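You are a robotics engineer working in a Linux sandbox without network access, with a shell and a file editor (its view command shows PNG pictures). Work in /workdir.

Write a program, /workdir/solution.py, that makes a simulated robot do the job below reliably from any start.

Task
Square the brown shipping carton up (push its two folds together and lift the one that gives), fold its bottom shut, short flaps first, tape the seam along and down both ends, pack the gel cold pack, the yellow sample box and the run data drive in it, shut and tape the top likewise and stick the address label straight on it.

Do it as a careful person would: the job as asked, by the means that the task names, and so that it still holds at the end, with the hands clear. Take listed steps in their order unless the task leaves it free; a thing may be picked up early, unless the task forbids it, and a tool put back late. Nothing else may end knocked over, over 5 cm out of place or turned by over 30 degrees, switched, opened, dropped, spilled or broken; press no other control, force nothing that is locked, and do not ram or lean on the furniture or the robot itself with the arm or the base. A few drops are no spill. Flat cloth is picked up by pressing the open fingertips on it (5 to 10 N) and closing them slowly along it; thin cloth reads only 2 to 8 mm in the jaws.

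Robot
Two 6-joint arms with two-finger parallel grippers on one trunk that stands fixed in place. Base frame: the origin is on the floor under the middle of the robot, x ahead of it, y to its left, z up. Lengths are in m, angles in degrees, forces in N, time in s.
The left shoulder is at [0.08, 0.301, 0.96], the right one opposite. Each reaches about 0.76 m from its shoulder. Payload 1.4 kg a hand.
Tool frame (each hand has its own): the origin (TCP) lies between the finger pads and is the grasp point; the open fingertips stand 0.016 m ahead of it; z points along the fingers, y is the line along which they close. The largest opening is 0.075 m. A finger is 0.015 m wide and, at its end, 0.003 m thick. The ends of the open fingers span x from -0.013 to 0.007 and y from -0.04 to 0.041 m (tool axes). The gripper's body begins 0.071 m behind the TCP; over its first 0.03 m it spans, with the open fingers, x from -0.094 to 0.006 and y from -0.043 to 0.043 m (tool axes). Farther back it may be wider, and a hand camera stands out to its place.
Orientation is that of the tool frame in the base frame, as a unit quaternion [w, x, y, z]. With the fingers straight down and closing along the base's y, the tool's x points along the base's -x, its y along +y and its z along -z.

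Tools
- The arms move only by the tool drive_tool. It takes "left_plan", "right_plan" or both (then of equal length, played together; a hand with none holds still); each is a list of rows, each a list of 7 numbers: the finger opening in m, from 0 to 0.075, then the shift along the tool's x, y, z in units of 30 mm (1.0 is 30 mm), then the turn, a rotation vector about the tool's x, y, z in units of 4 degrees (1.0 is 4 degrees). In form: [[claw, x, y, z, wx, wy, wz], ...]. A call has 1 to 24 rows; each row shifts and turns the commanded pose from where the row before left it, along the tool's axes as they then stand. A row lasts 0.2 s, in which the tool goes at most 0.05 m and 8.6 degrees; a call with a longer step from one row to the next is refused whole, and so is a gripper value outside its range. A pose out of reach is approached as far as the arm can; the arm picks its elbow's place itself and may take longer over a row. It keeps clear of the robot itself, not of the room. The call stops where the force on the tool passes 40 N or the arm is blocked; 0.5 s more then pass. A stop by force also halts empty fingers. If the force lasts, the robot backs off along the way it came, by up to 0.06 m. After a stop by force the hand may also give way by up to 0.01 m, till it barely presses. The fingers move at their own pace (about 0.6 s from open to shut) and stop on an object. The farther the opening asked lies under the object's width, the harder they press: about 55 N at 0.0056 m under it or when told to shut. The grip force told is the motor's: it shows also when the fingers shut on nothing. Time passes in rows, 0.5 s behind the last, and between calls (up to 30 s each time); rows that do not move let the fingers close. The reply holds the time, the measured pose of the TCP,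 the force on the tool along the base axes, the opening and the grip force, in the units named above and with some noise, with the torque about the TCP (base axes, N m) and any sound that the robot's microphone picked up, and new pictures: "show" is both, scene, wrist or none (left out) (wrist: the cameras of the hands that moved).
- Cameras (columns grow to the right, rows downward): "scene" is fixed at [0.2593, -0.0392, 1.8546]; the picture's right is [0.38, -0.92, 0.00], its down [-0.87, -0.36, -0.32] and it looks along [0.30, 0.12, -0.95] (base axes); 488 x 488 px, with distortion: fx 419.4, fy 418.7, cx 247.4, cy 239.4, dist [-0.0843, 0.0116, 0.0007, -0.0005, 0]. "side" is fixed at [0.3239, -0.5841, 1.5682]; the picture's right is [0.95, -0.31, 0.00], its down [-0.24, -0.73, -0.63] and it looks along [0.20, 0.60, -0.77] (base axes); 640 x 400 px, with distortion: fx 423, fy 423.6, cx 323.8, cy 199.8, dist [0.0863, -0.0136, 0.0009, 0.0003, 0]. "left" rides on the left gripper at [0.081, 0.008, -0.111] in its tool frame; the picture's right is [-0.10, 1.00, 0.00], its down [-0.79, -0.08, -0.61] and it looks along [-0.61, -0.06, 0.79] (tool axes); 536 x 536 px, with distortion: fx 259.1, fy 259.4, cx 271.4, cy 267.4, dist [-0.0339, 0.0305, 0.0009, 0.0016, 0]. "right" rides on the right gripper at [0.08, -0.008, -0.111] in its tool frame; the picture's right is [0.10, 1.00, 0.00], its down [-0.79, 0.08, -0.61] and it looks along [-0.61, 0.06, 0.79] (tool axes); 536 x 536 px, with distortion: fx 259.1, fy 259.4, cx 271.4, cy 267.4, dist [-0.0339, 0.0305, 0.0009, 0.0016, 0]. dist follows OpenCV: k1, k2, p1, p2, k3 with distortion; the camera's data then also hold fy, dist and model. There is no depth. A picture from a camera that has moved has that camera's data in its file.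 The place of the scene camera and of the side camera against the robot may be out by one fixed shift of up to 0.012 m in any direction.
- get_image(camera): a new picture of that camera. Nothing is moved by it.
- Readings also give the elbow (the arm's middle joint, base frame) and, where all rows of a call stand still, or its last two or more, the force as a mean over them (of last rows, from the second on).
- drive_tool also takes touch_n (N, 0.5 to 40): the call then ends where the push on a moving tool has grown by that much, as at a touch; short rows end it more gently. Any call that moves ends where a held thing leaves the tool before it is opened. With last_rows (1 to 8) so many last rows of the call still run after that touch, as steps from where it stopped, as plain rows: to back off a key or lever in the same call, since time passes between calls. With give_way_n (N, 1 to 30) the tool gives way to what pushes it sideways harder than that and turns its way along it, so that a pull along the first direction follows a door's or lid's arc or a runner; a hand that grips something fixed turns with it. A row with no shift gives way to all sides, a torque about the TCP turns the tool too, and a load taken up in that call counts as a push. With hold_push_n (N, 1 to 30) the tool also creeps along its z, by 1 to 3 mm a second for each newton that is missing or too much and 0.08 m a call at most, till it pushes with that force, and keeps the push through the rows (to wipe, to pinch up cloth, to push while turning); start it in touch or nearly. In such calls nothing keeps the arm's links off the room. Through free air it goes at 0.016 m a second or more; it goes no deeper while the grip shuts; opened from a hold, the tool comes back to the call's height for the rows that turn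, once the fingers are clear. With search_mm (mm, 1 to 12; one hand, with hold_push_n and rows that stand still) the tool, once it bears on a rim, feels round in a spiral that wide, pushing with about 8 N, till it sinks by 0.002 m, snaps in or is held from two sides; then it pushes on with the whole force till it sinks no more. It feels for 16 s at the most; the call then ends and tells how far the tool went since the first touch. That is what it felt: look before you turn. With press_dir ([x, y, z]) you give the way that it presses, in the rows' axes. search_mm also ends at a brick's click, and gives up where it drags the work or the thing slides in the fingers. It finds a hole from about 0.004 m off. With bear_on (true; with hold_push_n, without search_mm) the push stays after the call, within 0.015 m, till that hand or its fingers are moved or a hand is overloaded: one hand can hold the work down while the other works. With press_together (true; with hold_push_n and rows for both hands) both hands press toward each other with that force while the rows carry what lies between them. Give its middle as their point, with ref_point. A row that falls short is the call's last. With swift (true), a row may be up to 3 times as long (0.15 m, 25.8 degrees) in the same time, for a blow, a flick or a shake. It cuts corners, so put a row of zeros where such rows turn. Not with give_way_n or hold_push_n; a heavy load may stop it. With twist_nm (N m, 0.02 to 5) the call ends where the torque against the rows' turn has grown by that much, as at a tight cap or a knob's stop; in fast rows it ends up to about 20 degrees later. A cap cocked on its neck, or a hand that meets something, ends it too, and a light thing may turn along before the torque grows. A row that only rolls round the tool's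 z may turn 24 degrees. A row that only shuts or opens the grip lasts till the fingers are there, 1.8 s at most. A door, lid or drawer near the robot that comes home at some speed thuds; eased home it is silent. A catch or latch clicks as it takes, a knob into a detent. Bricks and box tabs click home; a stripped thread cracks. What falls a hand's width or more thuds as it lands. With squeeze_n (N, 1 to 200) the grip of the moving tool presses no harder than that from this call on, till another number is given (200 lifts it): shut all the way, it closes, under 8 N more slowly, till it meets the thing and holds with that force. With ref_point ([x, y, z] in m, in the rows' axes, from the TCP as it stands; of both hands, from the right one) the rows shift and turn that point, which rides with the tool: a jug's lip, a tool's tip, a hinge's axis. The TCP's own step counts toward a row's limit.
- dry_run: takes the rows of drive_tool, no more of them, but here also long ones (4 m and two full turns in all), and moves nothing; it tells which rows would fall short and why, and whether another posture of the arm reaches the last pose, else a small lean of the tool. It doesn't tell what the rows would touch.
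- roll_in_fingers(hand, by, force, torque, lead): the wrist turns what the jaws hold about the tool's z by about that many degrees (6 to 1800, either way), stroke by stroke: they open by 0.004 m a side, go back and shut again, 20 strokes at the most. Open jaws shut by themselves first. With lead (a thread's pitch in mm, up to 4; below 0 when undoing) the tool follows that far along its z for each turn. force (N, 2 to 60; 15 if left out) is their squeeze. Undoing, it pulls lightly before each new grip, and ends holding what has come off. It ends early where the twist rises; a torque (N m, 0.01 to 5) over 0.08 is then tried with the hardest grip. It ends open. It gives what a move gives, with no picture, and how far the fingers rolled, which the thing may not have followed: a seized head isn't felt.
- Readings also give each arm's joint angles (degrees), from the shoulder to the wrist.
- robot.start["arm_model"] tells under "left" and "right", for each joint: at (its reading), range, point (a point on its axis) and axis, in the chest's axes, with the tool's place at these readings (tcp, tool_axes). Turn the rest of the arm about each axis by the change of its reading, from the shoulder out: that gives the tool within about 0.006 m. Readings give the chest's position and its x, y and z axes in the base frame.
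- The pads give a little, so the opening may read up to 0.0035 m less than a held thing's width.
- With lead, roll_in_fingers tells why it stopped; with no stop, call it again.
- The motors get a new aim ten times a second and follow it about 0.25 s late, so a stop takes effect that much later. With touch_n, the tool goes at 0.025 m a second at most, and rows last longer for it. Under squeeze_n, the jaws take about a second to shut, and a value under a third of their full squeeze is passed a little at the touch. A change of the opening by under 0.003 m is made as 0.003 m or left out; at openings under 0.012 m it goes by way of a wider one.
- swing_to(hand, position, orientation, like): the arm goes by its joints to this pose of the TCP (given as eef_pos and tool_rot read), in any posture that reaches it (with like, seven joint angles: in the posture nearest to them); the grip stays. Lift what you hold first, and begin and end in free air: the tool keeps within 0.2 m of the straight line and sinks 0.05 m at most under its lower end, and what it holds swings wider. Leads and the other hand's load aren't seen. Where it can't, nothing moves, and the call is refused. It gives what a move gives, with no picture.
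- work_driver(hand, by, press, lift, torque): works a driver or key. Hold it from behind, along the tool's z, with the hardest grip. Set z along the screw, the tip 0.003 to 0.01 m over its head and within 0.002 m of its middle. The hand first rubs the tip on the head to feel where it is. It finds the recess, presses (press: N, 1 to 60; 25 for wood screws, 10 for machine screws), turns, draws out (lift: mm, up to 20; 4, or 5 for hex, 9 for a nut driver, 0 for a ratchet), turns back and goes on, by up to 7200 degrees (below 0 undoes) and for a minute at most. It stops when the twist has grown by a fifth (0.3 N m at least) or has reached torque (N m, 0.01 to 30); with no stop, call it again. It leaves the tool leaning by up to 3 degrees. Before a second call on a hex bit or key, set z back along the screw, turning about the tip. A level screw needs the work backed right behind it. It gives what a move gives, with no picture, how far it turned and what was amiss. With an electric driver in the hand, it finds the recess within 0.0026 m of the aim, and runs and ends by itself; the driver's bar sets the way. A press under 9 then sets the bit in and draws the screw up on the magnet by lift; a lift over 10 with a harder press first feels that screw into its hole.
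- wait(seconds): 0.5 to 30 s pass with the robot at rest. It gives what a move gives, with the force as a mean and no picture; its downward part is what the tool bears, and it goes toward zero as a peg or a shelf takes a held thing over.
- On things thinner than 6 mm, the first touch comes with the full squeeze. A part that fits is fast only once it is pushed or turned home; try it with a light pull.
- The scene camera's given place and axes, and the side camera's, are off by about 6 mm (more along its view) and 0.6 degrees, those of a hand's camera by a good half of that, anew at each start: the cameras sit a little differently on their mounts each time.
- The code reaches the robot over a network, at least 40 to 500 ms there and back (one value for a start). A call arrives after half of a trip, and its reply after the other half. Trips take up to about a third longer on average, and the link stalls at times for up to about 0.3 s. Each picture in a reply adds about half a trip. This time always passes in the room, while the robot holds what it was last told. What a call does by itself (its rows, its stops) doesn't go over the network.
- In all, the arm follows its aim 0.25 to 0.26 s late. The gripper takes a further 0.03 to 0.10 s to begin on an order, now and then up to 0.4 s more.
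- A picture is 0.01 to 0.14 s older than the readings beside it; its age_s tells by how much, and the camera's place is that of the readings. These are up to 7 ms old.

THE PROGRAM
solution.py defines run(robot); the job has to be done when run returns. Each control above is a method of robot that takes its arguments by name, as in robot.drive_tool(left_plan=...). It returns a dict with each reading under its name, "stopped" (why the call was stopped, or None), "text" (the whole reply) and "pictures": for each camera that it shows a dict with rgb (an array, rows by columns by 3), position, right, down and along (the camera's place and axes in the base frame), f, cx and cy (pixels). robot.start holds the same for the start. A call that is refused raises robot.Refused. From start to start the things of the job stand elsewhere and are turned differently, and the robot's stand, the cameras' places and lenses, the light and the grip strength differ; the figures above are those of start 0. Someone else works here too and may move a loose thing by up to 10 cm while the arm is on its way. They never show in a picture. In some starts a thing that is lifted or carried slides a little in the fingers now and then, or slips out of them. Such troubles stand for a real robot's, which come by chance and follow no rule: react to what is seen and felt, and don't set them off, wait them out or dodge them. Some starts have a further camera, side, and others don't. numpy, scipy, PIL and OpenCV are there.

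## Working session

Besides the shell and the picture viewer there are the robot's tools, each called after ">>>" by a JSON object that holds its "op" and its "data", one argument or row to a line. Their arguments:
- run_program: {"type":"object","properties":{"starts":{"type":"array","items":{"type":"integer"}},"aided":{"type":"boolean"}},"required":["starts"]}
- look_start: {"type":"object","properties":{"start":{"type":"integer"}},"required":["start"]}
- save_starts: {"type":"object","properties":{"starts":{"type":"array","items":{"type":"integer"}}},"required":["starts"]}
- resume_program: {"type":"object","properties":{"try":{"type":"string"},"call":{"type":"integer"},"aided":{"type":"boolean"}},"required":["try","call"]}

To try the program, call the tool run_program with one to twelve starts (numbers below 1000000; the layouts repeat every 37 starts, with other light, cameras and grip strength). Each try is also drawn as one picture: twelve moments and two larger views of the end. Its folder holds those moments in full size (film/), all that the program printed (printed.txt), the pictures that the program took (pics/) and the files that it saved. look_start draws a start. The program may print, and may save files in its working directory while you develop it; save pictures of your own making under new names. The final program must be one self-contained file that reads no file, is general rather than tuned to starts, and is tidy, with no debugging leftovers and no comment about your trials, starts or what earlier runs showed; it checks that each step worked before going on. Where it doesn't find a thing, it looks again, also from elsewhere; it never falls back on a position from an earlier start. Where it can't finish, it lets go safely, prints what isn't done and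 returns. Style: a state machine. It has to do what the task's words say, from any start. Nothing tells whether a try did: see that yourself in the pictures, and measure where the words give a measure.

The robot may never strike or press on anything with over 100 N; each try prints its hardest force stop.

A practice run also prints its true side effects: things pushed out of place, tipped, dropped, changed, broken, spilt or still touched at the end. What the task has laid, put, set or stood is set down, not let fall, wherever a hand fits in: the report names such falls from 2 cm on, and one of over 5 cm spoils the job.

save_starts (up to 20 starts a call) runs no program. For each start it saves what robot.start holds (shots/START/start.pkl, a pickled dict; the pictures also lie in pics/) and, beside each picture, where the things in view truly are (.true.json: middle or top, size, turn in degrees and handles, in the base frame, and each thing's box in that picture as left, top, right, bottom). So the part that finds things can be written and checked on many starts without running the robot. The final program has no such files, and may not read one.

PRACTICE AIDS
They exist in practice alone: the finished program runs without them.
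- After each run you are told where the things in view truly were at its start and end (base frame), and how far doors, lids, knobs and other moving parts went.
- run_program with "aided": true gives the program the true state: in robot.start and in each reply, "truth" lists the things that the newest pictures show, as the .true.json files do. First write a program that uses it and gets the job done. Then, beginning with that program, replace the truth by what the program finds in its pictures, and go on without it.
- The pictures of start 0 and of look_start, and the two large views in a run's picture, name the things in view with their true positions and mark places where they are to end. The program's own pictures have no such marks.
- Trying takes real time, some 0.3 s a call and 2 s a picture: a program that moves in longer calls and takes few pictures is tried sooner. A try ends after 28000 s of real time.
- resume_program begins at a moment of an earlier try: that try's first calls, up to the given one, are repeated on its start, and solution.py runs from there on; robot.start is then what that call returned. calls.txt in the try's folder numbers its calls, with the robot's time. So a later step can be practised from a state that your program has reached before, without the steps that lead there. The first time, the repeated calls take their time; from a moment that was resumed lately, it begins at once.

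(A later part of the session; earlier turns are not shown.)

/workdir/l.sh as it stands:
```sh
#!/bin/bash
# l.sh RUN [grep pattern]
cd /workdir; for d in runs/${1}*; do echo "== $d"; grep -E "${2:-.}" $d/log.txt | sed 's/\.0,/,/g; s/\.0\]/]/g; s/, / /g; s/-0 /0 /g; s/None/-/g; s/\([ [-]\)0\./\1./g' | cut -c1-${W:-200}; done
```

>>> {"op": "run_program", "data": {
  "starts": [150,153,154,155,156,158,161,163,165,166,167,170],
  "aided": true
}}

```text
start 150: the program ran to its end; ended at 1139 s after 799 calls; force stops 0; side effects: none; picture: runs/087_start150/film.png
truly, at the start (base frame, m): brown shipping carton middle [0.496, 0.121, 0.742], turned -92.0 degrees; gel cold pack middle [0.546, 0.343, 0.757], turned 4.0 degrees; brown shipping carton inside top [0.452, 0.123, 0.828], turned -92.0 degrees; yellow sample box middle [0.55, 0.435, 0.765], turned 1.0 degrees; run data drive middle [0.554, 0.527, 0.754], turned -3.0 degrees; address label middle [0.442, -0.393, 0.821], turned -90.0 degrees; brown shipping carton back bottom flap middle [0.396, -0.045, 0.752], turned to 0.0 degrees (shut 90.0, open 0.0); brown shipping carton right bottom flap middle [0.399, -0.08, 0.745], turned to -0.0 degrees (shut 90.0, open 0.0); brown shipping carton front bottom flap middle [0.402, 0.125, 0.742], turned to 0.0 degrees (shut 90.0, open 0.0); brown shipping carton back wall middle [0.49, -0.049, 0.752], turned to 178.0 degrees (shut 90.0, open 0.0); brown shipping carton left bottom flap middle [0.407, 0.16, 0.749], turned to 0.0 degrees (shut 90.0, open 0.0); brown shipping carton left wall middle [0.497, 0.156, 0.749], turned to 2.0 degrees (shut 90.0, open 0.0); blue tape gun middle [0.486, -0.24, 0.774], turned 10.0 degrees; brown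 shipping carton back top flap middle [0.584, -0.052, 0.752], turned to 0.0 degrees (shut 90.0, open 0.0); brown shipping carton front top flap middle [0.59, 0.118, 0.742], turned to 0.0 degrees (shut 90.0, open 0.0); outgoing goods board middle [0.55, 0.435, 0.742], turned -2.0 degrees
truly, at the end (base frame, m): brown shipping carton middle [0.494, 0.175, 0.792], turned -42.0 degrees; address label middle [0.41, 0.076, 0.845], turned 47.0 degrees; label feeder middle [0.469, -0.395, 0.782], turned -90.0 degrees; brown shipping carton left wall middle [0.346, 0.19, 0.792], turned to 89.1 degrees (shut 90.0, open 0.0); brown shipping carton left top flap middle [0.379, 0.162, 0.839], turned to 89.9 degrees (shut 90.0, open 0.0)
truly, parts that move: brown shipping carton back bottom flap turns from 90 (shut) to 0 (open) degrees: 0 at the start, -8 to 90.3 on the way, 90 at the end; brown shipping carton right bottom flap turns from 90 (shut) to 0 (open) degrees: -0 at the start, -0 to 153.9 on the way, 89.7 at the end; brown shipping carton front bottom flap turns from 90 (shut) to 0 (open) degrees: 0 at the start, -0.3 to 90.3 on the way, 90 at the end; brown shipping carton back wall turns from 90 (shut) to 0 (open) degrees: 178 at the start, 45 to 178 on the way, 90.9 at the end; brown shipping carton left bottom flap turns from 90 (shut) to 0 (open) degrees: 0 at the start, 0 to 156.4 on the way, 89.7 at the end; brown shipping carton left wall turns from 90 (shut) to 0 (open) degrees: 2 at the start, 2 to 135 on the way, 89.1 at the end; brown shipping carton back top flap turns from 90 (shut) to 0 (open) degrees: 0 at the start, -2.6 to 90.3 on the way, 90.2 at the end; brown shipping carton front top flap turns from 90 (shut) to 0 (open) degrees: 0 at the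 start, 0 to 90.3 on the way, 90.2 at the end

start 153: the program ran to its end; ended at 1160 s after 702 calls; force stops 0; side effects: none; picture: runs/087_start153/film.png
truly, at the start (base frame, m): brown shipping carton middle [0.524, 0.144, 0.742], turned -96.0 degrees; gel cold pack middle [0.47, 0.533, 0.757], turned -106.0 degrees; brown shipping carton inside top [0.48, 0.148, 0.828], turned -96.0 degrees; yellow sample box middle [0.555, 0.498, 0.765], turned -109.0 degrees; run data drive middle [0.64, 0.463, 0.754], turned -113.0 degrees; address label middle [0.464, -0.379, 0.821], turned -92.0 degrees; brown shipping carton back bottom flap middle [0.414, -0.016, 0.752], turned to 0.0 degrees (shut 90.0, open 0.0); brown shipping carton right bottom flap middle [0.415, -0.052, 0.745], turned to -0.0 degrees (shut 90.0, open 0.0); brown shipping carton front bottom flap middle [0.431, 0.153, 0.742], turned to 0.0 degrees (shut 90.0, open 0.0); brown shipping carton back wall middle [0.508, -0.025, 0.752], turned to 178.0 degrees (shut 90.0, open 0.0); brown shipping carton left bottom flap middle [0.438, 0.187, 0.749], turned to 0.0 degrees (shut 90.0, open 0.0); brown shipping carton right wall middle [0.504, -0.061, 0.745], turned to 2.0 degrees (shut 90.0, open 0.0); brown shipping carton left wall middle [0.528, 0.179, 0.749], turned to 2.0 degrees (shut 90.0, open 0.0); brown shipping carton back top flap middle [0.601, -0.035, 0.752], turned to 0.0 degrees (shut 90.0, open 0.0); blue tape gun middle [0.514, -0.227, 0.774], turned 8.0 degrees; brown shipping carton front top flap middle [0.618, 0.135, 0.742], turned to 0.0 degrees (shut 90.0, open 0.0)
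truly, at the end (base frame, m): brown shipping carton middle [0.513, 0.159, 0.792], turned -64.0 degrees; gel cold pack middle [0.472, 0.128, 0.759], turned 117.0 degrees; yellow sample box middle [0.397, 0.111, 0.766], turned 115.0 degrees; run data drive middle [0.492, 0.119, 0.78], turned 116.0 degrees; address label middle [0.464, -0.379, 0.821], turned -92.0 degrees; brown shipping carton front top flap middle [0.518, 0.161, 0.886], turned to -7.6 degrees (shut 90.0, open 0.0); brown shipping carton left top flap middle [0.403, 0.191, 0.849], turned to 76.4 degrees (shut 90.0, open 0.0); brown shipping carton back top flap middle [0.365, 0.081, 0.886], turned to 8.4 degrees (shut 90.0, open 0.0); brown shipping carton right top flap middle [0.469, 0.047, 0.839], turned to 90.2 degrees (shut 90.0, open 0.0); brown shipping carton left wall middle [0.384, 0.228, 0.792], turned to 87.7 degrees (shut 90.0, open 0.0); brown shipping carton back wall middle [0.36, 0.078, 0.792], turned to 92.3 degrees (shut 90.0, open 0.0); brown shipping carton right wall middle [0.489, 0.009, 0.792], turned to 87.7 degrees (shut 90.0, open 0.0); brown shipping carton front bottom flap middle [0.474, 0.14, 0.742], turned to 90.0 degrees (shut 90.0, open 0.0); brown shipping carton back bottom flap middle [0.399, 0.097, 0.742], turned to 90.0 degrees (shut 90.0, open 0.0); brown shipping carton right bottom flap middle [0.469, 0.047, 0.745], turned to 89.7 degrees (shut 90.0, open 0.0); label feeder middle [0.49, -0.38, 0.782], turned -92.0 degrees
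truly, parts that move: brown shipping carton back bottom flap turns from 90 (shut) to 0 (open) degrees: 0 at the start, -7.9 to 90.3 on the way, 90 at the end; brown shipping carton right bottom flap turns from 90 (shut) to 0 (open) degrees: -0 at the start, -0 to 152.1 on the way, 89.7 at the end; brown shipping carton front bottom flap turns from 90 (shut) to 0 (open) degrees: 0 at the start, -1.6 to 90.3 on the way, 90 at the end; brown shipping carton back wall turns from 90 (shut) to 0 (open) degrees: 178 at the start, 45 to 178 on the way, 92.3 at the end; brown shipping carton left bottom flap turns from 90 (shut) to 0 (open) degrees: 0 at the start, 0 to 158.1 on the way, 89.7 at the end; brown shipping carton right wall turns from 90 (shut) to 0 (open) degrees: 2 at the start, 2 to 135 on the way, 87.7 at the end; brown shipping carton left wall turns from 90 (shut) to 0 (open) degrees: 2 at the start, 2 to 135 on the way, 87.7 at the end; brown shipping carton back top flap turns from 90 (shut) to 0 (open) degrees: 0 at the start, -0.3 to 26.1 on the way, 8.4 at the end

start 154: the program ran to its end; ended at 1105 s after 801 calls; force stops 0; side effects: none; picture: runs/087_start154/film.png
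truly, at the start (base frame, m): brown shipping carton middle [0.485, 0.058, 0.742], turned -80.0 degrees; gel cold pack middle [0.526, 0.336, 0.757], turned 9.0 degrees; brown shipping carton inside top [0.441, 0.05, 0.828], turned -80.0 degrees; yellow sample box middle [0.523, 0.428, 0.765], turned 5.0 degrees; run data drive middle [0.519, 0.519, 0.754], turned 2.0 degrees; address label middle [0.533, -0.461, 0.821], turned -80.0 degrees; label feeder middle [0.559, -0.457, 0.782], turned -80.0 degrees; packing tool board middle [0.575, -0.378, 0.742], turned -80.0 degrees; blue tape gun middle [0.551, -0.302, 0.774], turned 20.0 degrees; brown shipping carton right bottom flap middle [0.432, -0.16, 0.745], turned to -0.0 degrees (shut 90.0, open 0.0); brown shipping carton back bottom flap middle [0.422, -0.126, 0.752], turned to 0.0 degrees (shut 90.0, open 0.0); outgoing goods board middle [0.523, 0.428, 0.742], turned 2.0 degrees; brown shipping carton right wall middle [0.521, -0.144, 0.745], turned to 2.0 degrees (shut 90.0, open 0.0); brown shipping carton back wall middle [0.515, -0.109, 0.752], turned to 178.0 degrees (shut 90.0, open 0.0)
truly, at the end (base frame, m): brown shipping carton middle [0.504, 0.058, 0.792], turned -50.0 degrees; address label middle [0.404, -0.025, 0.845], turned 42.0 degrees; outgoing goods board middle [0.522, 0.428, 0.742], turned 2.0 degrees; label feeder middle [0.56, -0.46, 0.782], turned -80.0 degrees
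truly, parts that move: brown shipping carton right bottom flap turns from 90 (shut) to 0 (open) degrees: -0 at the start, -0 to 153.7 on the way, 89.7 at the end; brown shipping carton back bottom flap turns from 90 (shut) to 0 (open) degrees: 0 at the start, -8.3 to 90.3 on the way, 90 at the end; brown shipping carton right wall turns from 90 (shut) to 0 (open) degrees: 2 at the start, 2 to 135 on the way, 89.2 at the end; brown shipping carton back wall turns from 90 (shut) to 0 (open) degrees: 178 at the start, 45 to 178 on the way, 90.8 at the end; brown shipping carton left bottom flap turns from 90 (shut) to 0 (open) degrees: 0 at the start, 0 to 154 on the way, 89.7 at the end; brown shipping carton front bottom flap turns from 90 (shut) to 0 (open) degrees: 0 at the start, -4.3 to 90.3 on the way, 90 at the end; brown shipping carton left wall turns from 90 (shut) to 0 (open) degrees: 2 at the start, 2 to 135 on the way, 89.2 at the end; brown shipping carton back top flap turns from 90 (shut) to 0 (open) degrees: 0 at the start, -0.5 to 90.3 on the way, 90.2 at the end

start 155: the program ran to its end; ended at 307 s after 180 calls; force stops 0; side effects: none; picture: runs/087_start155/film.png
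truly, at the start (base frame, m): brown shipping carton middle [0.466, 0.107, 0.742], turned -107.0 degrees; gel cold pack middle [0.536, 0.487, 0.757], turned 127.0 degrees; brown shipping carton inside top [0.424, 0.12, 0.828], turned -107.0 degrees; yellow sample box middle [0.456, 0.441, 0.765], turned 123.0 degrees; run data drive middle [0.376, 0.395, 0.754], turned 119.0 degrees; address label middle [0.391, -0.421, 0.821], turned -88.0 degrees; brown shipping carton back bottom flap middle [0.327, -0.029, 0.752], turned to 0.0 degrees (shut 90.0, open 0.0); brown shipping carton right bottom flap middle [0.321, -0.063, 0.745], turned to -0.0 degrees (shut 90.0, open 0.0); brown shipping carton back wall middle [0.417, -0.056, 0.752], turned to 178.0 degrees (shut 90.0, open 0.0); brown shipping carton front bottom flap middle [0.377, 0.134, 0.742], turned to 0.0 degrees (shut 90.0, open 0.0); brown shipping carton left bottom flap middle [0.39, 0.167, 0.749], turned to 0.0 degrees (shut 90.0, open 0.0); brown shipping carton back top flap middle [0.507, -0.083, 0.752], turned to 0.0 degrees (shut 90.0, open 0.0); brown shipping carton left wall middle [0.476, 0.141, 0.749], turned to 2.0 degrees (shut 90.0, open 0.0); outgoing goods board middle [0.456, 0.441, 0.742], turned 120.0 degrees; blue tape gun middle [0.429, -0.265, 0.774], turned 12.0 degrees; brown shipping carton front top flap middle [0.556, 0.08, 0.742], turned to 0.0 degrees (shut 90.0, open 0.0)
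truly, at the end (base frame, m): brown shipping carton middle [0.308, 0.067, 0.876], turned -58.0 degrees; gel cold pack middle [0.536, 0.487, 0.757], turned 127.0 degrees; brown shipping carton inside top [0.381, 0.114, 0.921], turned -58.0 degrees; yellow sample box middle [0.456, 0.441, 0.765], turned 123.0 degrees; run data drive middle [0.376, 0.395, 0.754], turned 119.0 degrees; address label middle [0.391, -0.421, 0.821], turned -88.0 degrees; brown shipping carton left bottom flap middle [0.322, 0.133, 0.965], turned to 13.4 degrees (shut 90.0, open 0.0); brown shipping carton front bottom flap middle [0.301, 0.063, 0.969], turned to -10.8 degrees (shut 90.0, open 0.0); brown shipping carton left wall middle [0.326, 0.143, 0.876], turned to 37.7 degrees (shut 90.0, open 0.0); brown shipping carton right bottom flap middle [0.453, -0.063, 0.966], turned to 1.4 degrees (shut 90.0, open 0.0); brown shipping carton right wall middle [0.453, -0.063, 0.876], turned to 37.7 degrees (shut 90.0, open 0.0); brown shipping carton back bottom flap middle [0.473, 0.014, 0.97], turned to -4.1 degrees (shut 90.0, open 0.0); brown shipping carton left top flap middle [0.326, 0.143, 0.786], turned to 0.0 degrees (shut 90.0, open 0.0); brown shipping carton front top flap middle [0.304, 0.065, 0.783], turned to -6.0 degrees (shut 90.0, open 0.0); brown shipping carton back wall middle [0.471, 0.012, 0.876], turned to 142.3 degrees (shut 90.0, open 0.0); brown shipping carton right top flap middle [0.453, -0.063, 0.786], turned to 0.3 degrees (shut 90.0, open 0.0)
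truly, parts that move: brown shipping carton back bottom flap turns from 90 (shut) to 0 (open) degrees: 0 at the start, -21.4 to 4.2 on the way, -4.1 at the end; brown shipping carton right bottom flap turns from 90 (shut) to 0 (open) degrees: -0 at the start, -0 to 11 on the way, 1.4 at the end; brown shipping carton back wall turns from 90 (shut) to 0 (open) degrees: 178 at the start, 45 to 178 on the way, 142.3 at the end; brown shipping carton front bottom flap turns from 90 (shut) to 0 (open) degrees: 0 at the start, -24.3 to 0.2 on the way, -10.8 at the end; brown shipping carton left bottom flap turns from 90 (shut) to 0 (open) degrees: 0 at the start, 0 to 31.6 on the way, 13.4 at the end; brown shipping carton back top flap turns from 90 (shut) to 0 (open) degrees: 0 at the start, -1.7 to 0.7 on the way, -1.7 at the end; brown shipping carton left wall turns from 90 (shut) to 0 (open) degrees: 2 at the start, 2 to 135 on the way, 37.7 at the end; brown shipping carton front top flap turns from 90 (shut) to 0 (open) degrees: 0 at the start, -17.7 to 7.3 on the way, -6 at the end

start 156: the program ran to its end; ended at 1001 s after 727 calls; force stops 0; side effects: none; picture: runs/087_start156/film.png
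truly, at the start (base frame, m): brown shipping carton middle [0.382, 0.119, 0.742], turned -66.0 degrees; gel cold pack middle [0.293, 0.345, 0.757], turned 17.0 degrees; brown shipping carton inside top [0.341, 0.1, 0.828], turned -66.0 degrees; yellow sample box middle [0.276, 0.435, 0.765], turned 14.0 degrees; run data drive middle [0.259, 0.525, 0.754], turned 10.0 degrees; address label middle [0.36, -0.436, 0.821], turned -95.0 degrees; brown shipping carton front bottom flap middle [0.296, 0.081, 0.742], turned to 0.0 degrees (shut 90.0, open 0.0); brown shipping carton left bottom flap middle [0.285, 0.114, 0.749], turned to 0.0 degrees (shut 90.0, open 0.0); brown shipping carton back bottom flap middle [0.364, -0.075, 0.752], turned to 0.0 degrees (shut 90.0, open 0.0); outgoing goods board middle [0.276, 0.435, 0.742], turned 11.0 degrees; brown shipping carton right bottom flap middle [0.382, -0.105, 0.745], turned to -0.0 degrees (shut 90.0, open 0.0); brown shipping carton left wall middle [0.367, 0.151, 0.749], turned to 2.0 degrees (shut 90.0, open 0.0); brown shipping carton back wall middle [0.45, -0.037, 0.752], turned to 178.0 degrees (shut 90.0, open 0.0); brown shipping carton left top flap middle [0.45, 0.187, 0.749], turned to 0.0 degrees (shut 90.0, open 0.0); brown shipping carton front top flap middle [0.467, 0.156, 0.742], turned to 0.0 degrees (shut 90.0, open 0.0); brown shipping carton back top flap middle [0.536, 0.001, 0.752], turned to 0.0 degrees (shut 90.0, open 0.0)
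truly, at the end (base frame, m): brown shipping carton middle [0.548, 0.027, 0.792], turned -57.0 degrees; address label middle [0.439, -0.045, 0.845], turned 34.0 degrees; outgoing goods board middle [0.276, 0.435, 0.742], turned 11.0 degrees; label feeder middle [0.387, -0.44, 0.782], turned -95.0 degrees; packing tool board middle [0.422, -0.366, 0.742], turned -95.0 degrees; blue tape gun middle [0.417, -0.286, 0.774], turned 5.0 degrees
truly, parts that move: brown shipping carton front bottom flap turns from 90 (shut) to 0 (open) degrees: 0 at the start, 0 to 90.3 on the way, 90 at the end; brown shipping carton left bottom flap turns from 90 (shut) to 0 (open) degrees: 0 at the start, 0 to 156.9 on the way, 89.7 at the end; brown shipping carton back bottom flap turns from 90 (shut) to 0 (open) degrees: 0 at the start, -9.4 to 90.3 on the way, 90 at the end; brown shipping carton right bottom flap turns from 90 (shut) to 0 (open) degrees: -0 at the start, -0 to 157.1 on the way, 89.7 at the end; brown shipping carton left wall turns from 90 (shut) to 0 (open) degrees: 2 at the start, 2 to 135 on the way, 88.4 at the end; brown shipping carton back wall turns from 90 (shut) to 0 (open) degrees: 178 at the start, 45 to 178 on the way, 91.6 at the end; brown shipping carton left top flap turns from 90 (shut) to 0 (open) degrees: 0 at the start, 0 to 151.2 on the way, 89.9 at the end; brown shipping carton front top flap turns from 90 (shut) to 0 (open) degrees: 0 at the start, 0 to 90.2 on the way, 90.1 at the end

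start 158: the program ran to its end; ended at 330 s after 170 calls; force stops 0; side effects: none; picture: runs/087_start158/film.png
truly, at the start (base frame, m): brown shipping carton middle [0.51, 0.068, 0.742], turned -92.0 degrees; gel cold pack middle [0.471, 0.463, 0.757], turned 176.0 degrees; brown shipping carton inside top [0.466, 0.069, 0.828], turned -92.0 degrees; yellow sample box middle [0.454, 0.372, 0.765], turned 173.0 degrees; run data drive middle [0.438, 0.281, 0.754], turned 169.0 degrees; address label middle [0.503, -0.495, 0.821], turned -87.0 degrees; brown shipping carton back bottom flap middle [0.412, -0.099, 0.752], turned to 0.0 degrees (shut 90.0, open 0.0); brown shipping carton left bottom flap middle [0.421, 0.106, 0.749], turned to 0.0 degrees (shut 90.0, open 0.0); brown shipping carton right bottom flap middle [0.415, -0.134, 0.745], turned to -0.0 degrees (shut 90.0, open 0.0); brown shipping carton front bottom flap middle [0.417, 0.071, 0.742], turned to 0.0 degrees (shut 90.0, open 0.0); outgoing goods board middle [0.454, 0.372, 0.742], turned 170.0 degrees; brown shipping carton left wall middle [0.511, 0.103, 0.749], turned to 2.0 degrees (shut 90.0, open 0.0); brown shipping carton back wall middle [0.506, -0.102, 0.752], turned to 178.0 degrees (shut 90.0, open 0.0); brown shipping carton right wall middle [0.505, -0.137, 0.745], turned to 2.0 degrees (shut 90.0, open 0.0); brown shipping carton left top flap middle [0.601, 0.101, 0.749], turned to 0.0 degrees (shut 90.0, open 0.0); brown shipping carton back top flap middle [0.599, -0.104, 0.752], turned to 0.0 degrees (shut 90.0, open 0.0)
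truly, at the end (base frame, m): brown shipping carton middle [0.334, 0.0, 0.876], turned -29.0 degrees; gel cold pack middle [0.471, 0.463, 0.757], turned 176.0 degrees; brown shipping carton inside top [0.376, 0.076, 0.921], turned -29.0 degrees; yellow sample box middle [0.454, 0.372, 0.765], turned 173.0 degrees; run data drive middle [0.438, 0.281, 0.754], turned 169.0 degrees; address label middle [0.503, -0.495, 0.821], turned -87.0 degrees; brown shipping carton left bottom flap middle [0.315, 0.07, 0.966], turned to 1.3 degrees (shut 90.0, open 0.0); brown shipping carton front bottom flap middle [0.334, -0.001, 0.97], turned to -1.2 degrees (shut 90.0, open 0.0); brown shipping carton left wall middle [0.315, 0.07, 0.876], turned to 35.1 degrees (shut 90.0, open 0.0); brown shipping carton right bottom flap middle [0.525, -0.049, 0.966], turned to 1.4 degrees (shut 90.0, open 0.0); brown shipping carton back bottom flap middle [0.505, 0.022, 0.97], turned to -0.8 degrees (shut 90.0, open 0.0); brown shipping carton right wall middle [0.525, -0.05, 0.876], turned to 35.1 degrees (shut 90.0, open 0.0); brown shipping carton left top flap middle [0.315, 0.07, 0.787], turned to 0.0 degrees (shut 90.0, open 0.0); brown shipping carton front top flap middle [0.334, 0.0, 0.783], turned to 0.0 degrees (shut 90.0, open 0.0); brown shipping carton back wall middle [0.505, 0.021, 0.876], turned to 144.9 degrees (shut 90.0, open 0.0); brown shipping carton right top flap middle [0.525, -0.05, 0.787], turned to -0.0 degrees (shut 90.0, open 0.0)
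truly, parts that move: brown shipping carton back bottom flap turns from 90 (shut) to 0 (open) degrees: 0 at the start, -8.1 to 11.3 on the way, -0.8 at the end; brown shipping carton left bottom flap turns from 90 (shut) to 0 (open) degrees: 0 at the start, 0 to 3.3 on the way, 1.3 at the end; brown shipping carton right bottom flap turns from 90 (shut) to 0 (open) degrees: -0 at the start, -0 to 5.2 on the way, 1.4 at the end; brown shipping carton front bottom flap turns from 90 (shut) to 0 (open) degrees: 0 at the start, -2.6 to 0.2 on the way, -1.2 at the end; brown shipping carton left wall turns from 90 (shut) to 0 (open) degrees: 2 at the start, 2 to 135 on the way, 35.1 at the end; brown shipping carton back wall turns from 90 (shut) to 0 (open) degrees: 178 at the start, 45 to 178 on the way, 144.9 at the end; brown shipping carton right wall turns from 90 (shut) to 0 (open) degrees: 2 at the start, 2 to 135 on the way, 35.1 at the end; brown shipping carton left top flap turns from 90 (shut) to 0 (open) degrees: 0 at the start, 0 to 0 on the way, 0 at the end

start 161: the program ran to its end; ended at 1031 s after 760 calls; force stops 0; side effects: none; picture: runs/087_start161/film.png
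truly, at the start (base frame, m): brown shipping carton middle [0.381, 0.032, 0.742], turned -72.0 degrees; gel cold pack middle [0.509, 0.318, 0.757], turned 48.0 degrees; brown shipping carton inside top [0.339, 0.018, 0.828], turned -72.0 degrees; yellow sample box middle [0.449, 0.387, 0.765], turned 44.0 degrees; run data drive middle [0.388, 0.456, 0.754], turned 40.0 degrees; address label middle [0.375, -0.491, 0.821], turned -92.0 degrees; outgoing goods board middle [0.449, 0.387, 0.742], turned 41.0 degrees; brown shipping carton front bottom flap middle [0.292, 0.003, 0.742], turned to 0.0 degrees (shut 90.0, open 0.0); brown shipping carton left bottom flap middle [0.285, 0.038, 0.749], turned to 0.0 degrees (shut 90.0, open 0.0); brown shipping carton back bottom flap middle [0.344, -0.159, 0.752], turned to 0.0 degrees (shut 90.0, open 0.0); brown shipping carton left top flap middle [0.456, 0.093, 0.749], turned to 0.0 degrees (shut 90.0, open 0.0); brown shipping carton left wall middle [0.37, 0.065, 0.749], turned to 2.0 degrees (shut 90.0, open 0.0); brown shipping carton back wall middle [0.433, -0.13, 0.752], turned to 178.0 degrees (shut 90.0, open 0.0); brown shipping carton front top flap middle [0.47, 0.06, 0.742], turned to 0.0 degrees (shut 90.0, open 0.0); brown shipping carton back top flap middle [0.522, -0.101, 0.752], turned to 0.0 degrees (shut 90.0, open 0.0); brown shipping carton right top flap middle [0.529, -0.136, 0.745], turned to -0.0 degrees (shut 90.0, open 0.0)
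truly, at the end (base frame, m): brown shipping carton middle [0.532, 0.026, 0.792], turned -51.0 degrees; address label middle [0.433, -0.056, 0.845], turned 38.0 degrees; label feeder middle [0.403, -0.494, 0.782], turned -92.0 degrees; packing tool board middle [0.432, -0.418, 0.742], turned -92.0 degrees; outgoing goods board middle [0.449, 0.387, 0.742], turned 41.0 degrees; blue tape gun middle [0.44, -0.341, 0.774], turned 7.0 degrees
truly, parts that move: brown shipping carton front bottom flap turns from 90 (shut) to 0 (open) degrees: 0 at the start, -2.2 to 90.3 on the way, 90 at the end; brown shipping carton left bottom flap turns from 90 (shut) to 0 (open) degrees: 0 at the start, 0 to 152.9 on the way, 89.7 at the end; brown shipping carton back bottom flap turns from 90 (shut) to 0 (open) degrees: 0 at the start, -8.7 to 90 on the way, 90 at the end; brown shipping carton left top flap turns from 90 (shut) to 0 (open) degrees: 0 at the start, 0 to 152.2 on the way, 89.9 at the end; brown shipping carton left wall turns from 90 (shut) to 0 (open) degrees: 2 at the start, 2 to 135 on the way, 88.4 at the end; brown shipping carton back wall turns from 90 (shut) to 0 (open) degrees: 178 at the start, 45 to 178 on the way, 91.6 at the end; brown shipping carton front top flap turns from 90 (shut) to 0 (open) degrees: 0 at the start, 0 to 90.3 on the way, 90.2 at the end; brown shipping carton back top flap turns from 90 (shut) to 0 (open) degrees: 0 at the start, -1.6 to 90.3 on the way, 90.2 at the end

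start 163: the program ran to its end; ended at 1131 s after 734 calls; force stops 0; side effects: none; picture: runs/087_start163/film.png
truly, at the start (base frame, m): brown shipping carton middle [0.516, 0.061, 0.742], turned -77.0 degrees; gel cold pack middle [0.528, 0.516, 0.757], turned -168.0 degrees; brown shipping carton inside top [0.473, 0.051, 0.828], turned -77.0 degrees; yellow sample box middle [0.537, 0.425, 0.765], turned -171.0 degrees; run data drive middle [0.546, 0.333, 0.754], turned -175.0 degrees; address label middle [0.501, -0.457, 0.821], turned -87.0 degrees; brown shipping carton front bottom flap middle [0.425, 0.04, 0.742], turned to 0.0 degrees (shut 90.0, open 0.0); brown shipping carton left bottom flap middle [0.421, 0.075, 0.749], turned to 0.0 degrees (shut 90.0, open 0.0); brown shipping carton back bottom flap middle [0.463, -0.125, 0.752], turned to 0.0 degrees (shut 90.0, open 0.0); brown shipping carton right bottom flap middle [0.475, -0.159, 0.745], turned to -0.0 degrees (shut 90.0, open 0.0); brown shipping carton left wall middle [0.508, 0.096, 0.749], turned to 2.0 degrees (shut 90.0, open 0.0); brown shipping carton back wall middle [0.554, -0.104, 0.752], turned to 178.0 degrees (shut 90.0, open 0.0); outgoing goods board middle [0.537, 0.425, 0.742], turned -174.0 degrees; blue tape gun middle [0.535, -0.301, 0.774], turned 13.0 degrees; brown shipping carton left top flap middle [0.596, 0.116, 0.749], turned to 0.0 degrees (shut 90.0, open 0.0); brown shipping carton front top flap middle [0.608, 0.083, 0.742], turned to 0.0 degrees (shut 90.0, open 0.0)
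truly, at the end (base frame, m): brown shipping carton middle [0.507, 0.074, 0.792], turned -45.0 degrees; address label middle [0.411, -0.018, 0.845], turned 47.0 degrees; label feeder middle [0.529, -0.458, 0.782], turned -87.0 degrees; outgoing goods board middle [0.537, 0.425, 0.742], turned -174.0 degrees
truly, parts that move: brown shipping carton front bottom flap turns from 90 (shut) to 0 (open) degrees: 0 at the start, -2.7 to 90.3 on the way, 90 at the end; brown shipping carton left bottom flap turns from 90 (shut) to 0 (open) degrees: 0 at the start, 0 to 154.2 on the way, 89.7 at the end; brown shipping carton back bottom flap turns from 90 (shut) to 0 (open) degrees: 0 at the start, -8.7 to 90.3 on the way, 90 at the end; brown shipping carton right bottom flap turns from 90 (shut) to 0 (open) degrees: -0 at the start, -0 to 155.1 on the way, 89.7 at the end; brown shipping carton left wall turns from 90 (shut) to 0 (open) degrees: 2 at the start, 2 to 126.9 on the way, 87.7 at the end; brown shipping carton back wall turns from 90 (shut) to 0 (open) degrees: 178 at the start, 45 to 178 on the way, 92.3 at the end; brown shipping carton left top flap turns from 90 (shut) to 0 (open) degrees: 0 at the start, 0 to 155.8 on the way, 90.5 at the end; brown shipping carton front top flap turns from 90 (shut) to 0 (open) degrees: 0 at the start, -1.5 to 90.3 on the way, 90.2 at the end

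start 165: the program ran to its end; ended at 1386 s after 770 calls; force stops 0; side effects: parcel does not stay where it was left; picture: runs/087_start165/film.png
truly, at the start (base frame, m): brown shipping carton middle [0.463, 0.097, 0.742], turned -97.0 degrees; gel cold pack middle [0.388, 0.363, 0.757], turned -80.0 degrees; brown shipping carton inside top [0.419, 0.102, 0.828], turned -97.0 degrees; yellow sample box middle [0.479, 0.368, 0.765], turned -84.0 degrees; run data drive middle [0.571, 0.374, 0.754], turned -87.0 degrees; address label middle [0.382, -0.42, 0.821], turned -89.0 degrees; brown shipping carton back bottom flap middle [0.349, -0.06, 0.752], turned to 0.0 degrees (shut 90.0, open 0.0); brown shipping carton right bottom flap middle [0.349, -0.096, 0.745], turned to -0.0 degrees (shut 90.0, open 0.0); brown shipping carton back wall middle [0.442, -0.072, 0.752], turned to 178.0 degrees (shut 90.0, open 0.0); brown shipping carton right wall middle [0.438, -0.107, 0.745], turned to 2.0 degrees (shut 90.0, open 0.0); brown shipping carton front bottom flap middle [0.37, 0.108, 0.742], turned to 0.0 degrees (shut 90.0, open 0.0); brown shipping carton left bottom flap middle [0.378, 0.143, 0.749], turned to 0.0 degrees (shut 90.0, open 0.0); blue tape gun middle [0.424, -0.265, 0.774], turned 11.0 degrees; brown shipping carton back top flap middle [0.535, -0.083, 0.752], turned to 0.0 degrees (shut 90.0, open 0.0); brown shipping carton left wall middle [0.467, 0.132, 0.749], turned to 2.0 degrees (shut 90.0, open 0.0); outgoing goods board middle [0.479, 0.368, 0.742], turned -87.0 degrees
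truly, at the end (base frame, m): brown shipping carton middle [0.499, 0.074, 0.792], turned -45.0 degrees; address label middle [0.407, -0.019, 0.845], turned 45.0 degrees; label feeder middle [0.41, -0.422, 0.782], turned -89.0 degrees; packing tool board middle [0.437, -0.345, 0.742], turned -89.0 degrees; outgoing goods board middle [0.479, 0.368, 0.742], turned -87.0 degrees; blue tape gun middle [0.425, -0.266, 0.774], turned 12.0 degrees
truly, parts that move: brown shipping carton back bottom flap turns from 90 (shut) to 0 (open) degrees: 0 at the start, -7.9 to 90.3 on the way, 90 at the end; brown shipping carton right bottom flap turns from 90 (shut) to 0 (open) degrees: -0 at the start, -0 to 158 on the way, 89.7 at the end; brown shipping carton back wall turns from 90 (shut) to 0 (open) degrees: 178 at the start, 45 to 178 on the way, 92.3 at the end; brown shipping carton right wall turns from 90 (shut) to 0 (open) degrees: 2 at the start, 2 to 135 on the way, 87.7 at the end; brown shipping carton front bottom flap turns from 90 (shut) to 0 (open) degrees: 0 at the start, -0.8 to 90.3 on the way, 90 at the end; brown shipping carton left bottom flap turns from 90 (shut) to 0 (open) degrees: 0 at the start, 0 to 157.5 on the way, 89.7 at the end; brown shipping carton back top flap turns from 90 (shut) to 0 (open) degrees: 0 at the start, 0 to 90.4 on the way, 90.2 at the end; brown shipping carton left wall turns from 90 (shut) to 0 (open) degrees: 2 at the start, 2 to 135 on the way, 87.7 at the end

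start 166: the program ran to its end; ended at 1061 s after 776 calls; force stops 0; side effects: none; picture: runs/087_start166/film.png
truly, at the start (base frame, m): brown shipping carton middle [0.455, 0.168, 0.742], turned -84.0 degrees; gel cold pack middle [0.545, 0.419, 0.757], turned 86.0 degrees; brown shipping carton inside top [0.411, 0.164, 0.828], turned -84.0 degrees; yellow sample box middle [0.455, 0.436, 0.765], turned 83.0 degrees; run data drive middle [0.364, 0.452, 0.754], turned 79.0 degrees; address label middle [0.398, -0.381, 0.821], turned -88.0 degrees; brown shipping carton back bottom flap middle [0.379, -0.01, 0.752], turned to 0.0 degrees (shut 90.0, open 0.0); brown shipping carton right bottom flap middle [0.386, -0.045, 0.745], turned to -0.0 degrees (shut 90.0, open 0.0); brown shipping carton front bottom flap middle [0.362, 0.159, 0.742], turned to 0.0 degrees (shut 90.0, open 0.0); brown shipping carton left bottom flap middle [0.362, 0.194, 0.749], turned to 0.0 degrees (shut 90.0, open 0.0); brown shipping carton back wall middle [0.472, -0.001, 0.752], turned to 178.0 degrees (shut 90.0, open 0.0); brown shipping carton right wall middle [0.476, -0.036, 0.745], turned to 2.0 degrees (shut 90.0, open 0.0); brown shipping carton left wall middle [0.452, 0.203, 0.749], turned to 2.0 degrees (shut 90.0, open 0.0); blue tape gun middle [0.437, -0.225, 0.774], turned 12.0 degrees; brown shipping carton back top flap middle [0.565, 0.009, 0.752], turned to 0.0 degrees (shut 90.0, open 0.0); outgoing goods board middle [0.455, 0.436, 0.742], turned 80.0 degrees
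truly, at the end (base frame, m): brown shipping carton middle [0.487, 0.104, 0.792], turned -45.0 degrees; address label middle [0.393, 0.01, 0.845], turned 45.0 degrees; label feeder middle [0.425, -0.382, 0.782], turned -88.0 degrees; outgoing goods board middle [0.455, 0.435, 0.742], turned 80.0 degrees; packing tool board middle [0.451, -0.304, 0.742], turned -88.0 degrees
truly, parts that move: brown shipping carton back bottom flap turns from 90 (shut) to 0 (open) degrees: 0 at the start, -7.9 to 90.3 on the way, 90 at the end; brown shipping carton right bottom flap turns from 90 (shut) to 0 (open) degrees: -0 at the start, -0 to 149.7 on the way, 89.7 at the end; brown shipping carton front bottom flap turns from 90 (shut) to 0 (open) degrees: 0 at the start, -3.3 to 90.3 on the way, 90 at the end; brown shipping carton left bottom flap turns from 90 (shut) to 0 (open) degrees: 0 at the start, 0 to 156 on the way, 89.8 at the end; brown shipping carton back wall turns from 90 (shut) to 0 (open) degrees: 178 at the start, 45 to 178 on the way, 91.2 at the end; brown shipping carton right wall turns from 90 (shut) to 0 (open) degrees: 2 at the start, 2 to 135 on the way, 88.8 at the end; brown shipping carton left wall turns from 90 (shut) to 0 (open) degrees: 2 at the start, 2 to 135 on the way, 88.8 at the end; brown shipping carton back top flap turns from 90 (shut) to 0 (open) degrees: 0 at the start, -0.1 to 90.3 on the way, 90.2 at the end

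start 167: the program ran to its end; ended at 786 s after 542 calls; force stops 0; side effects: parcel gun is still touched; picture: runs/087_start167/film.png
truly, at the start (base frame, m): gel cold pack middle [0.473, 0.35, 0.757], turned 6.0 degrees; brown shipping carton inside top [0.443, 0.102, 0.828], turned -83.0 degrees; yellow sample box middle [0.474, 0.442, 0.765], turned 3.0 degrees; run data drive middle [0.475, 0.534, 0.754], turned -1.0 degrees; address label middle [0.378, -0.414, 0.821], turned -87.0 degrees; brown shipping carton back bottom flap middle [0.415, -0.073, 0.752], turned to 0.0 degrees (shut 90.0, open 0.0); brown shipping carton right bottom flap middle [0.423, -0.107, 0.745], turned to -0.0 degrees (shut 90.0, open 0.0); brown shipping carton front bottom flap middle [0.395, 0.096, 0.742], turned to 0.0 degrees (shut 90.0, open 0.0); brown shipping carton left bottom flap middle [0.394, 0.131, 0.749], turned to 0.0 degrees (shut 90.0, open 0.0); brown shipping carton back wall middle [0.508, -0.061, 0.752], turned to 178.0 degrees (shut 90.0, open 0.0); blue tape gun middle [0.414, -0.258, 0.774], turned 13.0 degrees; brown shipping carton left wall middle [0.483, 0.142, 0.749], turned to 2.0 degrees (shut 90.0, open 0.0); outgoing goods board middle [0.474, 0.442, 0.742], turned 0.0 degrees; brown shipping carton back top flap middle [0.601, -0.05, 0.752], turned to 0.0 degrees (shut 90.0, open 0.0); brown shipping carton right top flap middle [0.602, -0.085, 0.745], turned to -0.0 degrees (shut 90.0, open 0.0); packing tool board middle [0.429, -0.336, 0.742], turned -87.0 degrees
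truly, at the end (base frame, m): brown shipping carton middle [0.431, -0.126, 0.876], turned -30.0 degrees; gel cold pack middle [0.473, 0.35, 0.757], turned 6.0 degrees; brown shipping carton inside top [0.474, -0.051, 0.921], turned -30.0 degrees; yellow sample box middle [0.474, 0.442, 0.765], turned 3.0 degrees; run data drive middle [0.475, 0.534, 0.754], turned -1.0 degrees; address label middle [0.378, -0.414, 0.821], turned -87.0 degrees; blue tape gun middle [0.281, 0.061, 1.097], turned -26.0 degrees; brown shipping carton left bottom flap middle [0.407, -0.015, 0.923], turned to 90.0 degrees (shut 90.0, open 0.0); brown shipping carton left wall middle [0.37, 0.008, 0.876], turned to 87.8 degrees (shut 90.0, open 0.0); brown shipping carton back bottom flap middle [0.501, -0.016, 0.927], turned to 90.2 degrees (shut 90.0, open 0.0); brown shipping carton back wall middle [0.522, 0.021, 0.876], turned to 92.2 degrees (shut 90.0, open 0.0); brown shipping carton front bottom flap middle [0.452, -0.089, 0.927], turned to 90.3 degrees (shut 90.0, open 0.0); brown shipping carton left top flap middle [0.37, 0.008, 0.787], turned to 0.0 degrees (shut 90.0, open 0.0); brown shipping carton right bottom flap middle [0.546, -0.09, 0.922], turned to 91.4 degrees (shut 90.0, open 0.0); brown shipping carton back top flap middle [0.522, 0.021, 0.783], turned to 0.3 degrees (shut 90.0, open 0.0); brown shipping carton right wall middle [0.582, -0.113, 0.876], turned to 87.8 degrees (shut 90.0, open 0.0)
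truly, parts that move: brown shipping carton back bottom flap turns from 90 (shut) to 0 (open) degrees: 0 at the start, -7.9 to 90.3 on the way, 90.2 at the end; brown shipping carton right bottom flap turns from 90 (shut) to 0 (open) degrees: -0 at the start, -0 to 159.7 on the way, 91.4 at the end; brown shipping carton front bottom flap turns from 90 (shut) to 0 (open) degrees: 0 at the start, -4.7 to 90.3 on the way, 90.3 at the end; brown shipping carton left bottom flap turns from 90 (shut) to 0 (open) degrees: 0 at the start, 0 to 154.2 on the way, 90 at the end; brown shipping carton back wall turns from 90 (shut) to 0 (open) degrees: 178 at the start, 45 to 178 on the way, 92.2 at the end; brown shipping carton left wall turns from 90 (shut) to 0 (open) degrees: 2 at the start, 2 to 126.5 on the way, 87.8 at the end; brown shipping carton back top flap turns from 90 (shut) to 0 (open) degrees: 0 at the start, -0.7 to 0.9 on the way, 0.3 at the end; brown shipping carton right top flap turns from 90 (shut) to 0 (open) degrees: -0 at the start, -0 to -0 on the way, -0 at the end

start 170: the program ran to its end; ended at 1390 s after 955 calls; force stops 0; side effects: none; picture: runs/087_start170/film.png
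truly, at the start (base frame, m): gel cold pack middle [0.412, 0.656, 0.757], turned 142.0 degrees; brown shipping carton inside top [0.323, 0.219, 0.828], turned -91.0 degrees; yellow sample box middle [0.348, 0.59, 0.765], turned 139.0 degrees; run data drive middle [0.284, 0.524, 0.754], turned 135.0 degrees; address label middle [0.4, -0.3, 0.821], turned -85.0 degrees; brown shipping carton back bottom flap middle [0.272, 0.049, 0.752], turned to 0.0 degrees (shut 90.0, open 0.0); brown shipping carton back wall middle [0.366, 0.048, 0.752], turned to 178.0 degrees (shut 90.0, open 0.0); brown shipping carton left bottom flap middle [0.278, 0.254, 0.749], turned to 0.0 degrees (shut 90.0, open 0.0); brown shipping carton front bottom flap middle [0.273, 0.219, 0.742], turned to 0.0 degrees (shut 90.0, open 0.0); brown shipping carton back top flap middle [0.459, 0.047, 0.752], turned to 0.0 degrees (shut 90.0, open 0.0); brown shipping carton right top flap middle [0.455, 0.012, 0.745], turned to -0.0 degrees (shut 90.0, open 0.0); brown shipping carton left wall middle [0.368, 0.253, 0.749], turned to 2.0 degrees (shut 90.0, open 0.0); blue tape gun middle [0.43, -0.142, 0.774], turned 15.0 degrees; brown shipping carton left top flap middle [0.458, 0.253, 0.749], turned to 0.0 degrees (shut 90.0, open 0.0); brown shipping carton front top flap middle [0.461, 0.217, 0.742], turned to 0.0 degrees (shut 90.0, open 0.0); packing tool board middle [0.448, -0.22, 0.742], turned -85.0 degrees
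truly, at the end (base frame, m): brown shipping carton middle [0.441, 0.139, 0.792], turned -29.0 degrees; gel cold pack middle [0.419, 0.089, 0.759], turned 152.0 degrees; yellow sample box middle [0.377, 0.031, 0.766], turned -28.0 degrees; run data drive middle [0.436, 0.083, 0.78], turned -28.0 degrees; address label middle [0.4, -0.301, 0.821], turned -85.0 degrees; blue tape gun middle [0.568, -0.232, 0.774], turned -69.0 degrees; packing tool board middle [0.448, -0.221, 0.742], turned -85.0 degrees; label feeder middle [0.426, -0.298, 0.782], turned -85.0 degrees; brown shipping carton right wall middle [0.508, 0.004, 0.792], turned to 89.0 degrees (shut 90.0, open 0.0); brown shipping carton right top flap middle [0.47, 0.024, 0.838], turned to 92.0 degrees (shut 90.0, open 0.0); brown shipping carton right bottom flap middle [0.47, 0.024, 0.746], turned to 89.7 degrees (shut 90.0, open 0.0); brown shipping carton back wall middle [0.361, -0.015, 0.793], turned to 91.0 degrees (shut 90.0, open 0.0); brown shipping carton back top flap middle [0.376, 0.013, 0.872], turned to 48.0 degrees (shut 90.0, open 0.0); brown shipping carton back bottom flap middle [0.381, 0.023, 0.742], turned to 89.9 degrees (shut 90.0, open 0.0); brown shipping carton left top flap middle [0.332, 0.1, 0.84], turned to 88.3 degrees (shut 90.0, open 0.0); brown shipping carton left wall middle [0.294, 0.12, 0.792], turned to 89.0 degrees (shut 90.0, open 0.0)
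truly, parts that move: brown shipping carton back bottom flap turns from 90 (shut) to 0 (open) degrees: 0 at the start, -7.7 to 90.3 on the way, 89.9 at the end; brown shipping carton back wall turns from 90 (shut) to 0 (open) degrees: 178 at the start, 45 to 178 on the way, 91 at the end; brown shipping carton left bottom flap turns from 90 (shut) to 0 (open) degrees: 0 at the start, 0 to 154.9 on the way, 89.7 at the end; brown shipping carton front bottom flap turns from 90 (shut) to 0 (open) degrees: 0 at the start, -0.6 to 90.3 on the way, 89.9 at the end; brown shipping carton back top flap turns from 90 (shut) to 0 (open) degrees: 0 at the start, -0.8 to 87.3 on the way, 48 at the end; brown shipping carton right top flap turns from 90 (shut) to 0 (open) degrees: -0 at the start, -0 to 155.6 on the way, 92 at the end; brown shipping carton left wall turns from 90 (shut) to 0 (open) degrees: 2 at the start, 2 to 135 on the way, 89 at the end; brown shipping carton left top flap turns from 90 (shut) to 0 (open) degrees: 0 at the start, 0 to 156.8 on the way, 88.3 at the end
```

```bash
cd /workdir && W=200 ./l.sh 087 '!! [^f]|END|GiveUp|label seen|tape seen' | head -150
```

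```text
== runs/087_start150
tape seen [1 1 .05 .79] [1] [1]
tape seen [1 .84 0 1 .93] [1 1] [1]
label seen [-.002 0 -1.819] .737 .9
label seen [-.002 -.001 -2.284] .717 .921
END done #799 real 2082
== runs/087_start153
tape seen [1 1 1 1 1] [1] [1]
END short_flaps #702 real 1945
== runs/087_start154
tape seen [1 1 1 1 .46] [1] [1]
tape seen [1 1 1 1 .67] [1] [0 1]
label seen [.002 0 1.61] .759 .931
label seen [.001 .002 1.485] .788 .977
END done #801 real 2062
== runs/087_start155
!! END Traceback (most recent call last):
    raise GiveUp("the carton wasn't recognised")
<run_path>.GiveUp: the carton wasn't recognised
END short_flaps #180 real 483
== runs/087_start156
tape seen [1 1 1 .95] [1] [1]
tape seen [1 1 1 1] [1] [1]
label seen [.003 .008 .067] .72 .969
label seen [0 .001 .772] .771 .966
label seen [0 0 .208] .822 1.0
END done #727 real 1821
== runs/087_start158
!! END Traceback (most recent call last):
    raise GiveUp("the carton wasn't recognised")
<run_path>.GiveUp: the carton wasn't recognised
END short_flaps #170 real 504
== runs/087_start161
!! again the tape gun missed the carton
tape seen [1 1 1 .8] [1 1] [.9]
tape seen [1 1 1 1] [1 1] [1]
label seen [-.001 .008 -.193] .643 .722
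label seen [-.003 -.002 -1.229] .702 .75
label seen [-.003 -.003 -1.784] .734 .535
END done #760 real 1940
== runs/087_start163
tape seen [1 1 1 1] [1] [1]
tape seen [1 1 1 1] [1] [1]
label seen [.004 .005 2.757] .707 1.0
label seen [.003 .006 2.627] .82 .976
END done #734 real 2052
== runs/087_start165
tape seen [1 1 1 1 .85] [1 1 1] [1]
!! again the tape gun missed the carton
tape seen [1 1 1 .94] [1 1] [1]
label seen [0 .005 .585] .743 .9
label seen [0 .005 .941] .797 1.0
END done #770 real 2559
== runs/087_start166
tape seen [1 1 1 1] [1] [1]
!! again the yellow sample box wasn't gripped
tape seen [1 1 1 1 1] [1] [1]
label seen [-.001 .004 .652] .752 1.0
label seen [-.002 .005 .341] .741 1.0
END done #776 real 1916
== runs/087_start167
tape seen [1 1 1 .8 1] [1] [.75 .55]
!! again the tape gun missed the carton
!! again the tape gun missed the carton
!! again the tape gun missed the carton
!! again the tape gun missed the carton
END tape #542 real 1408
== runs/087_start170
tape seen [1 1 1] [1] [1]
END long_flaps #955 real 2486
```

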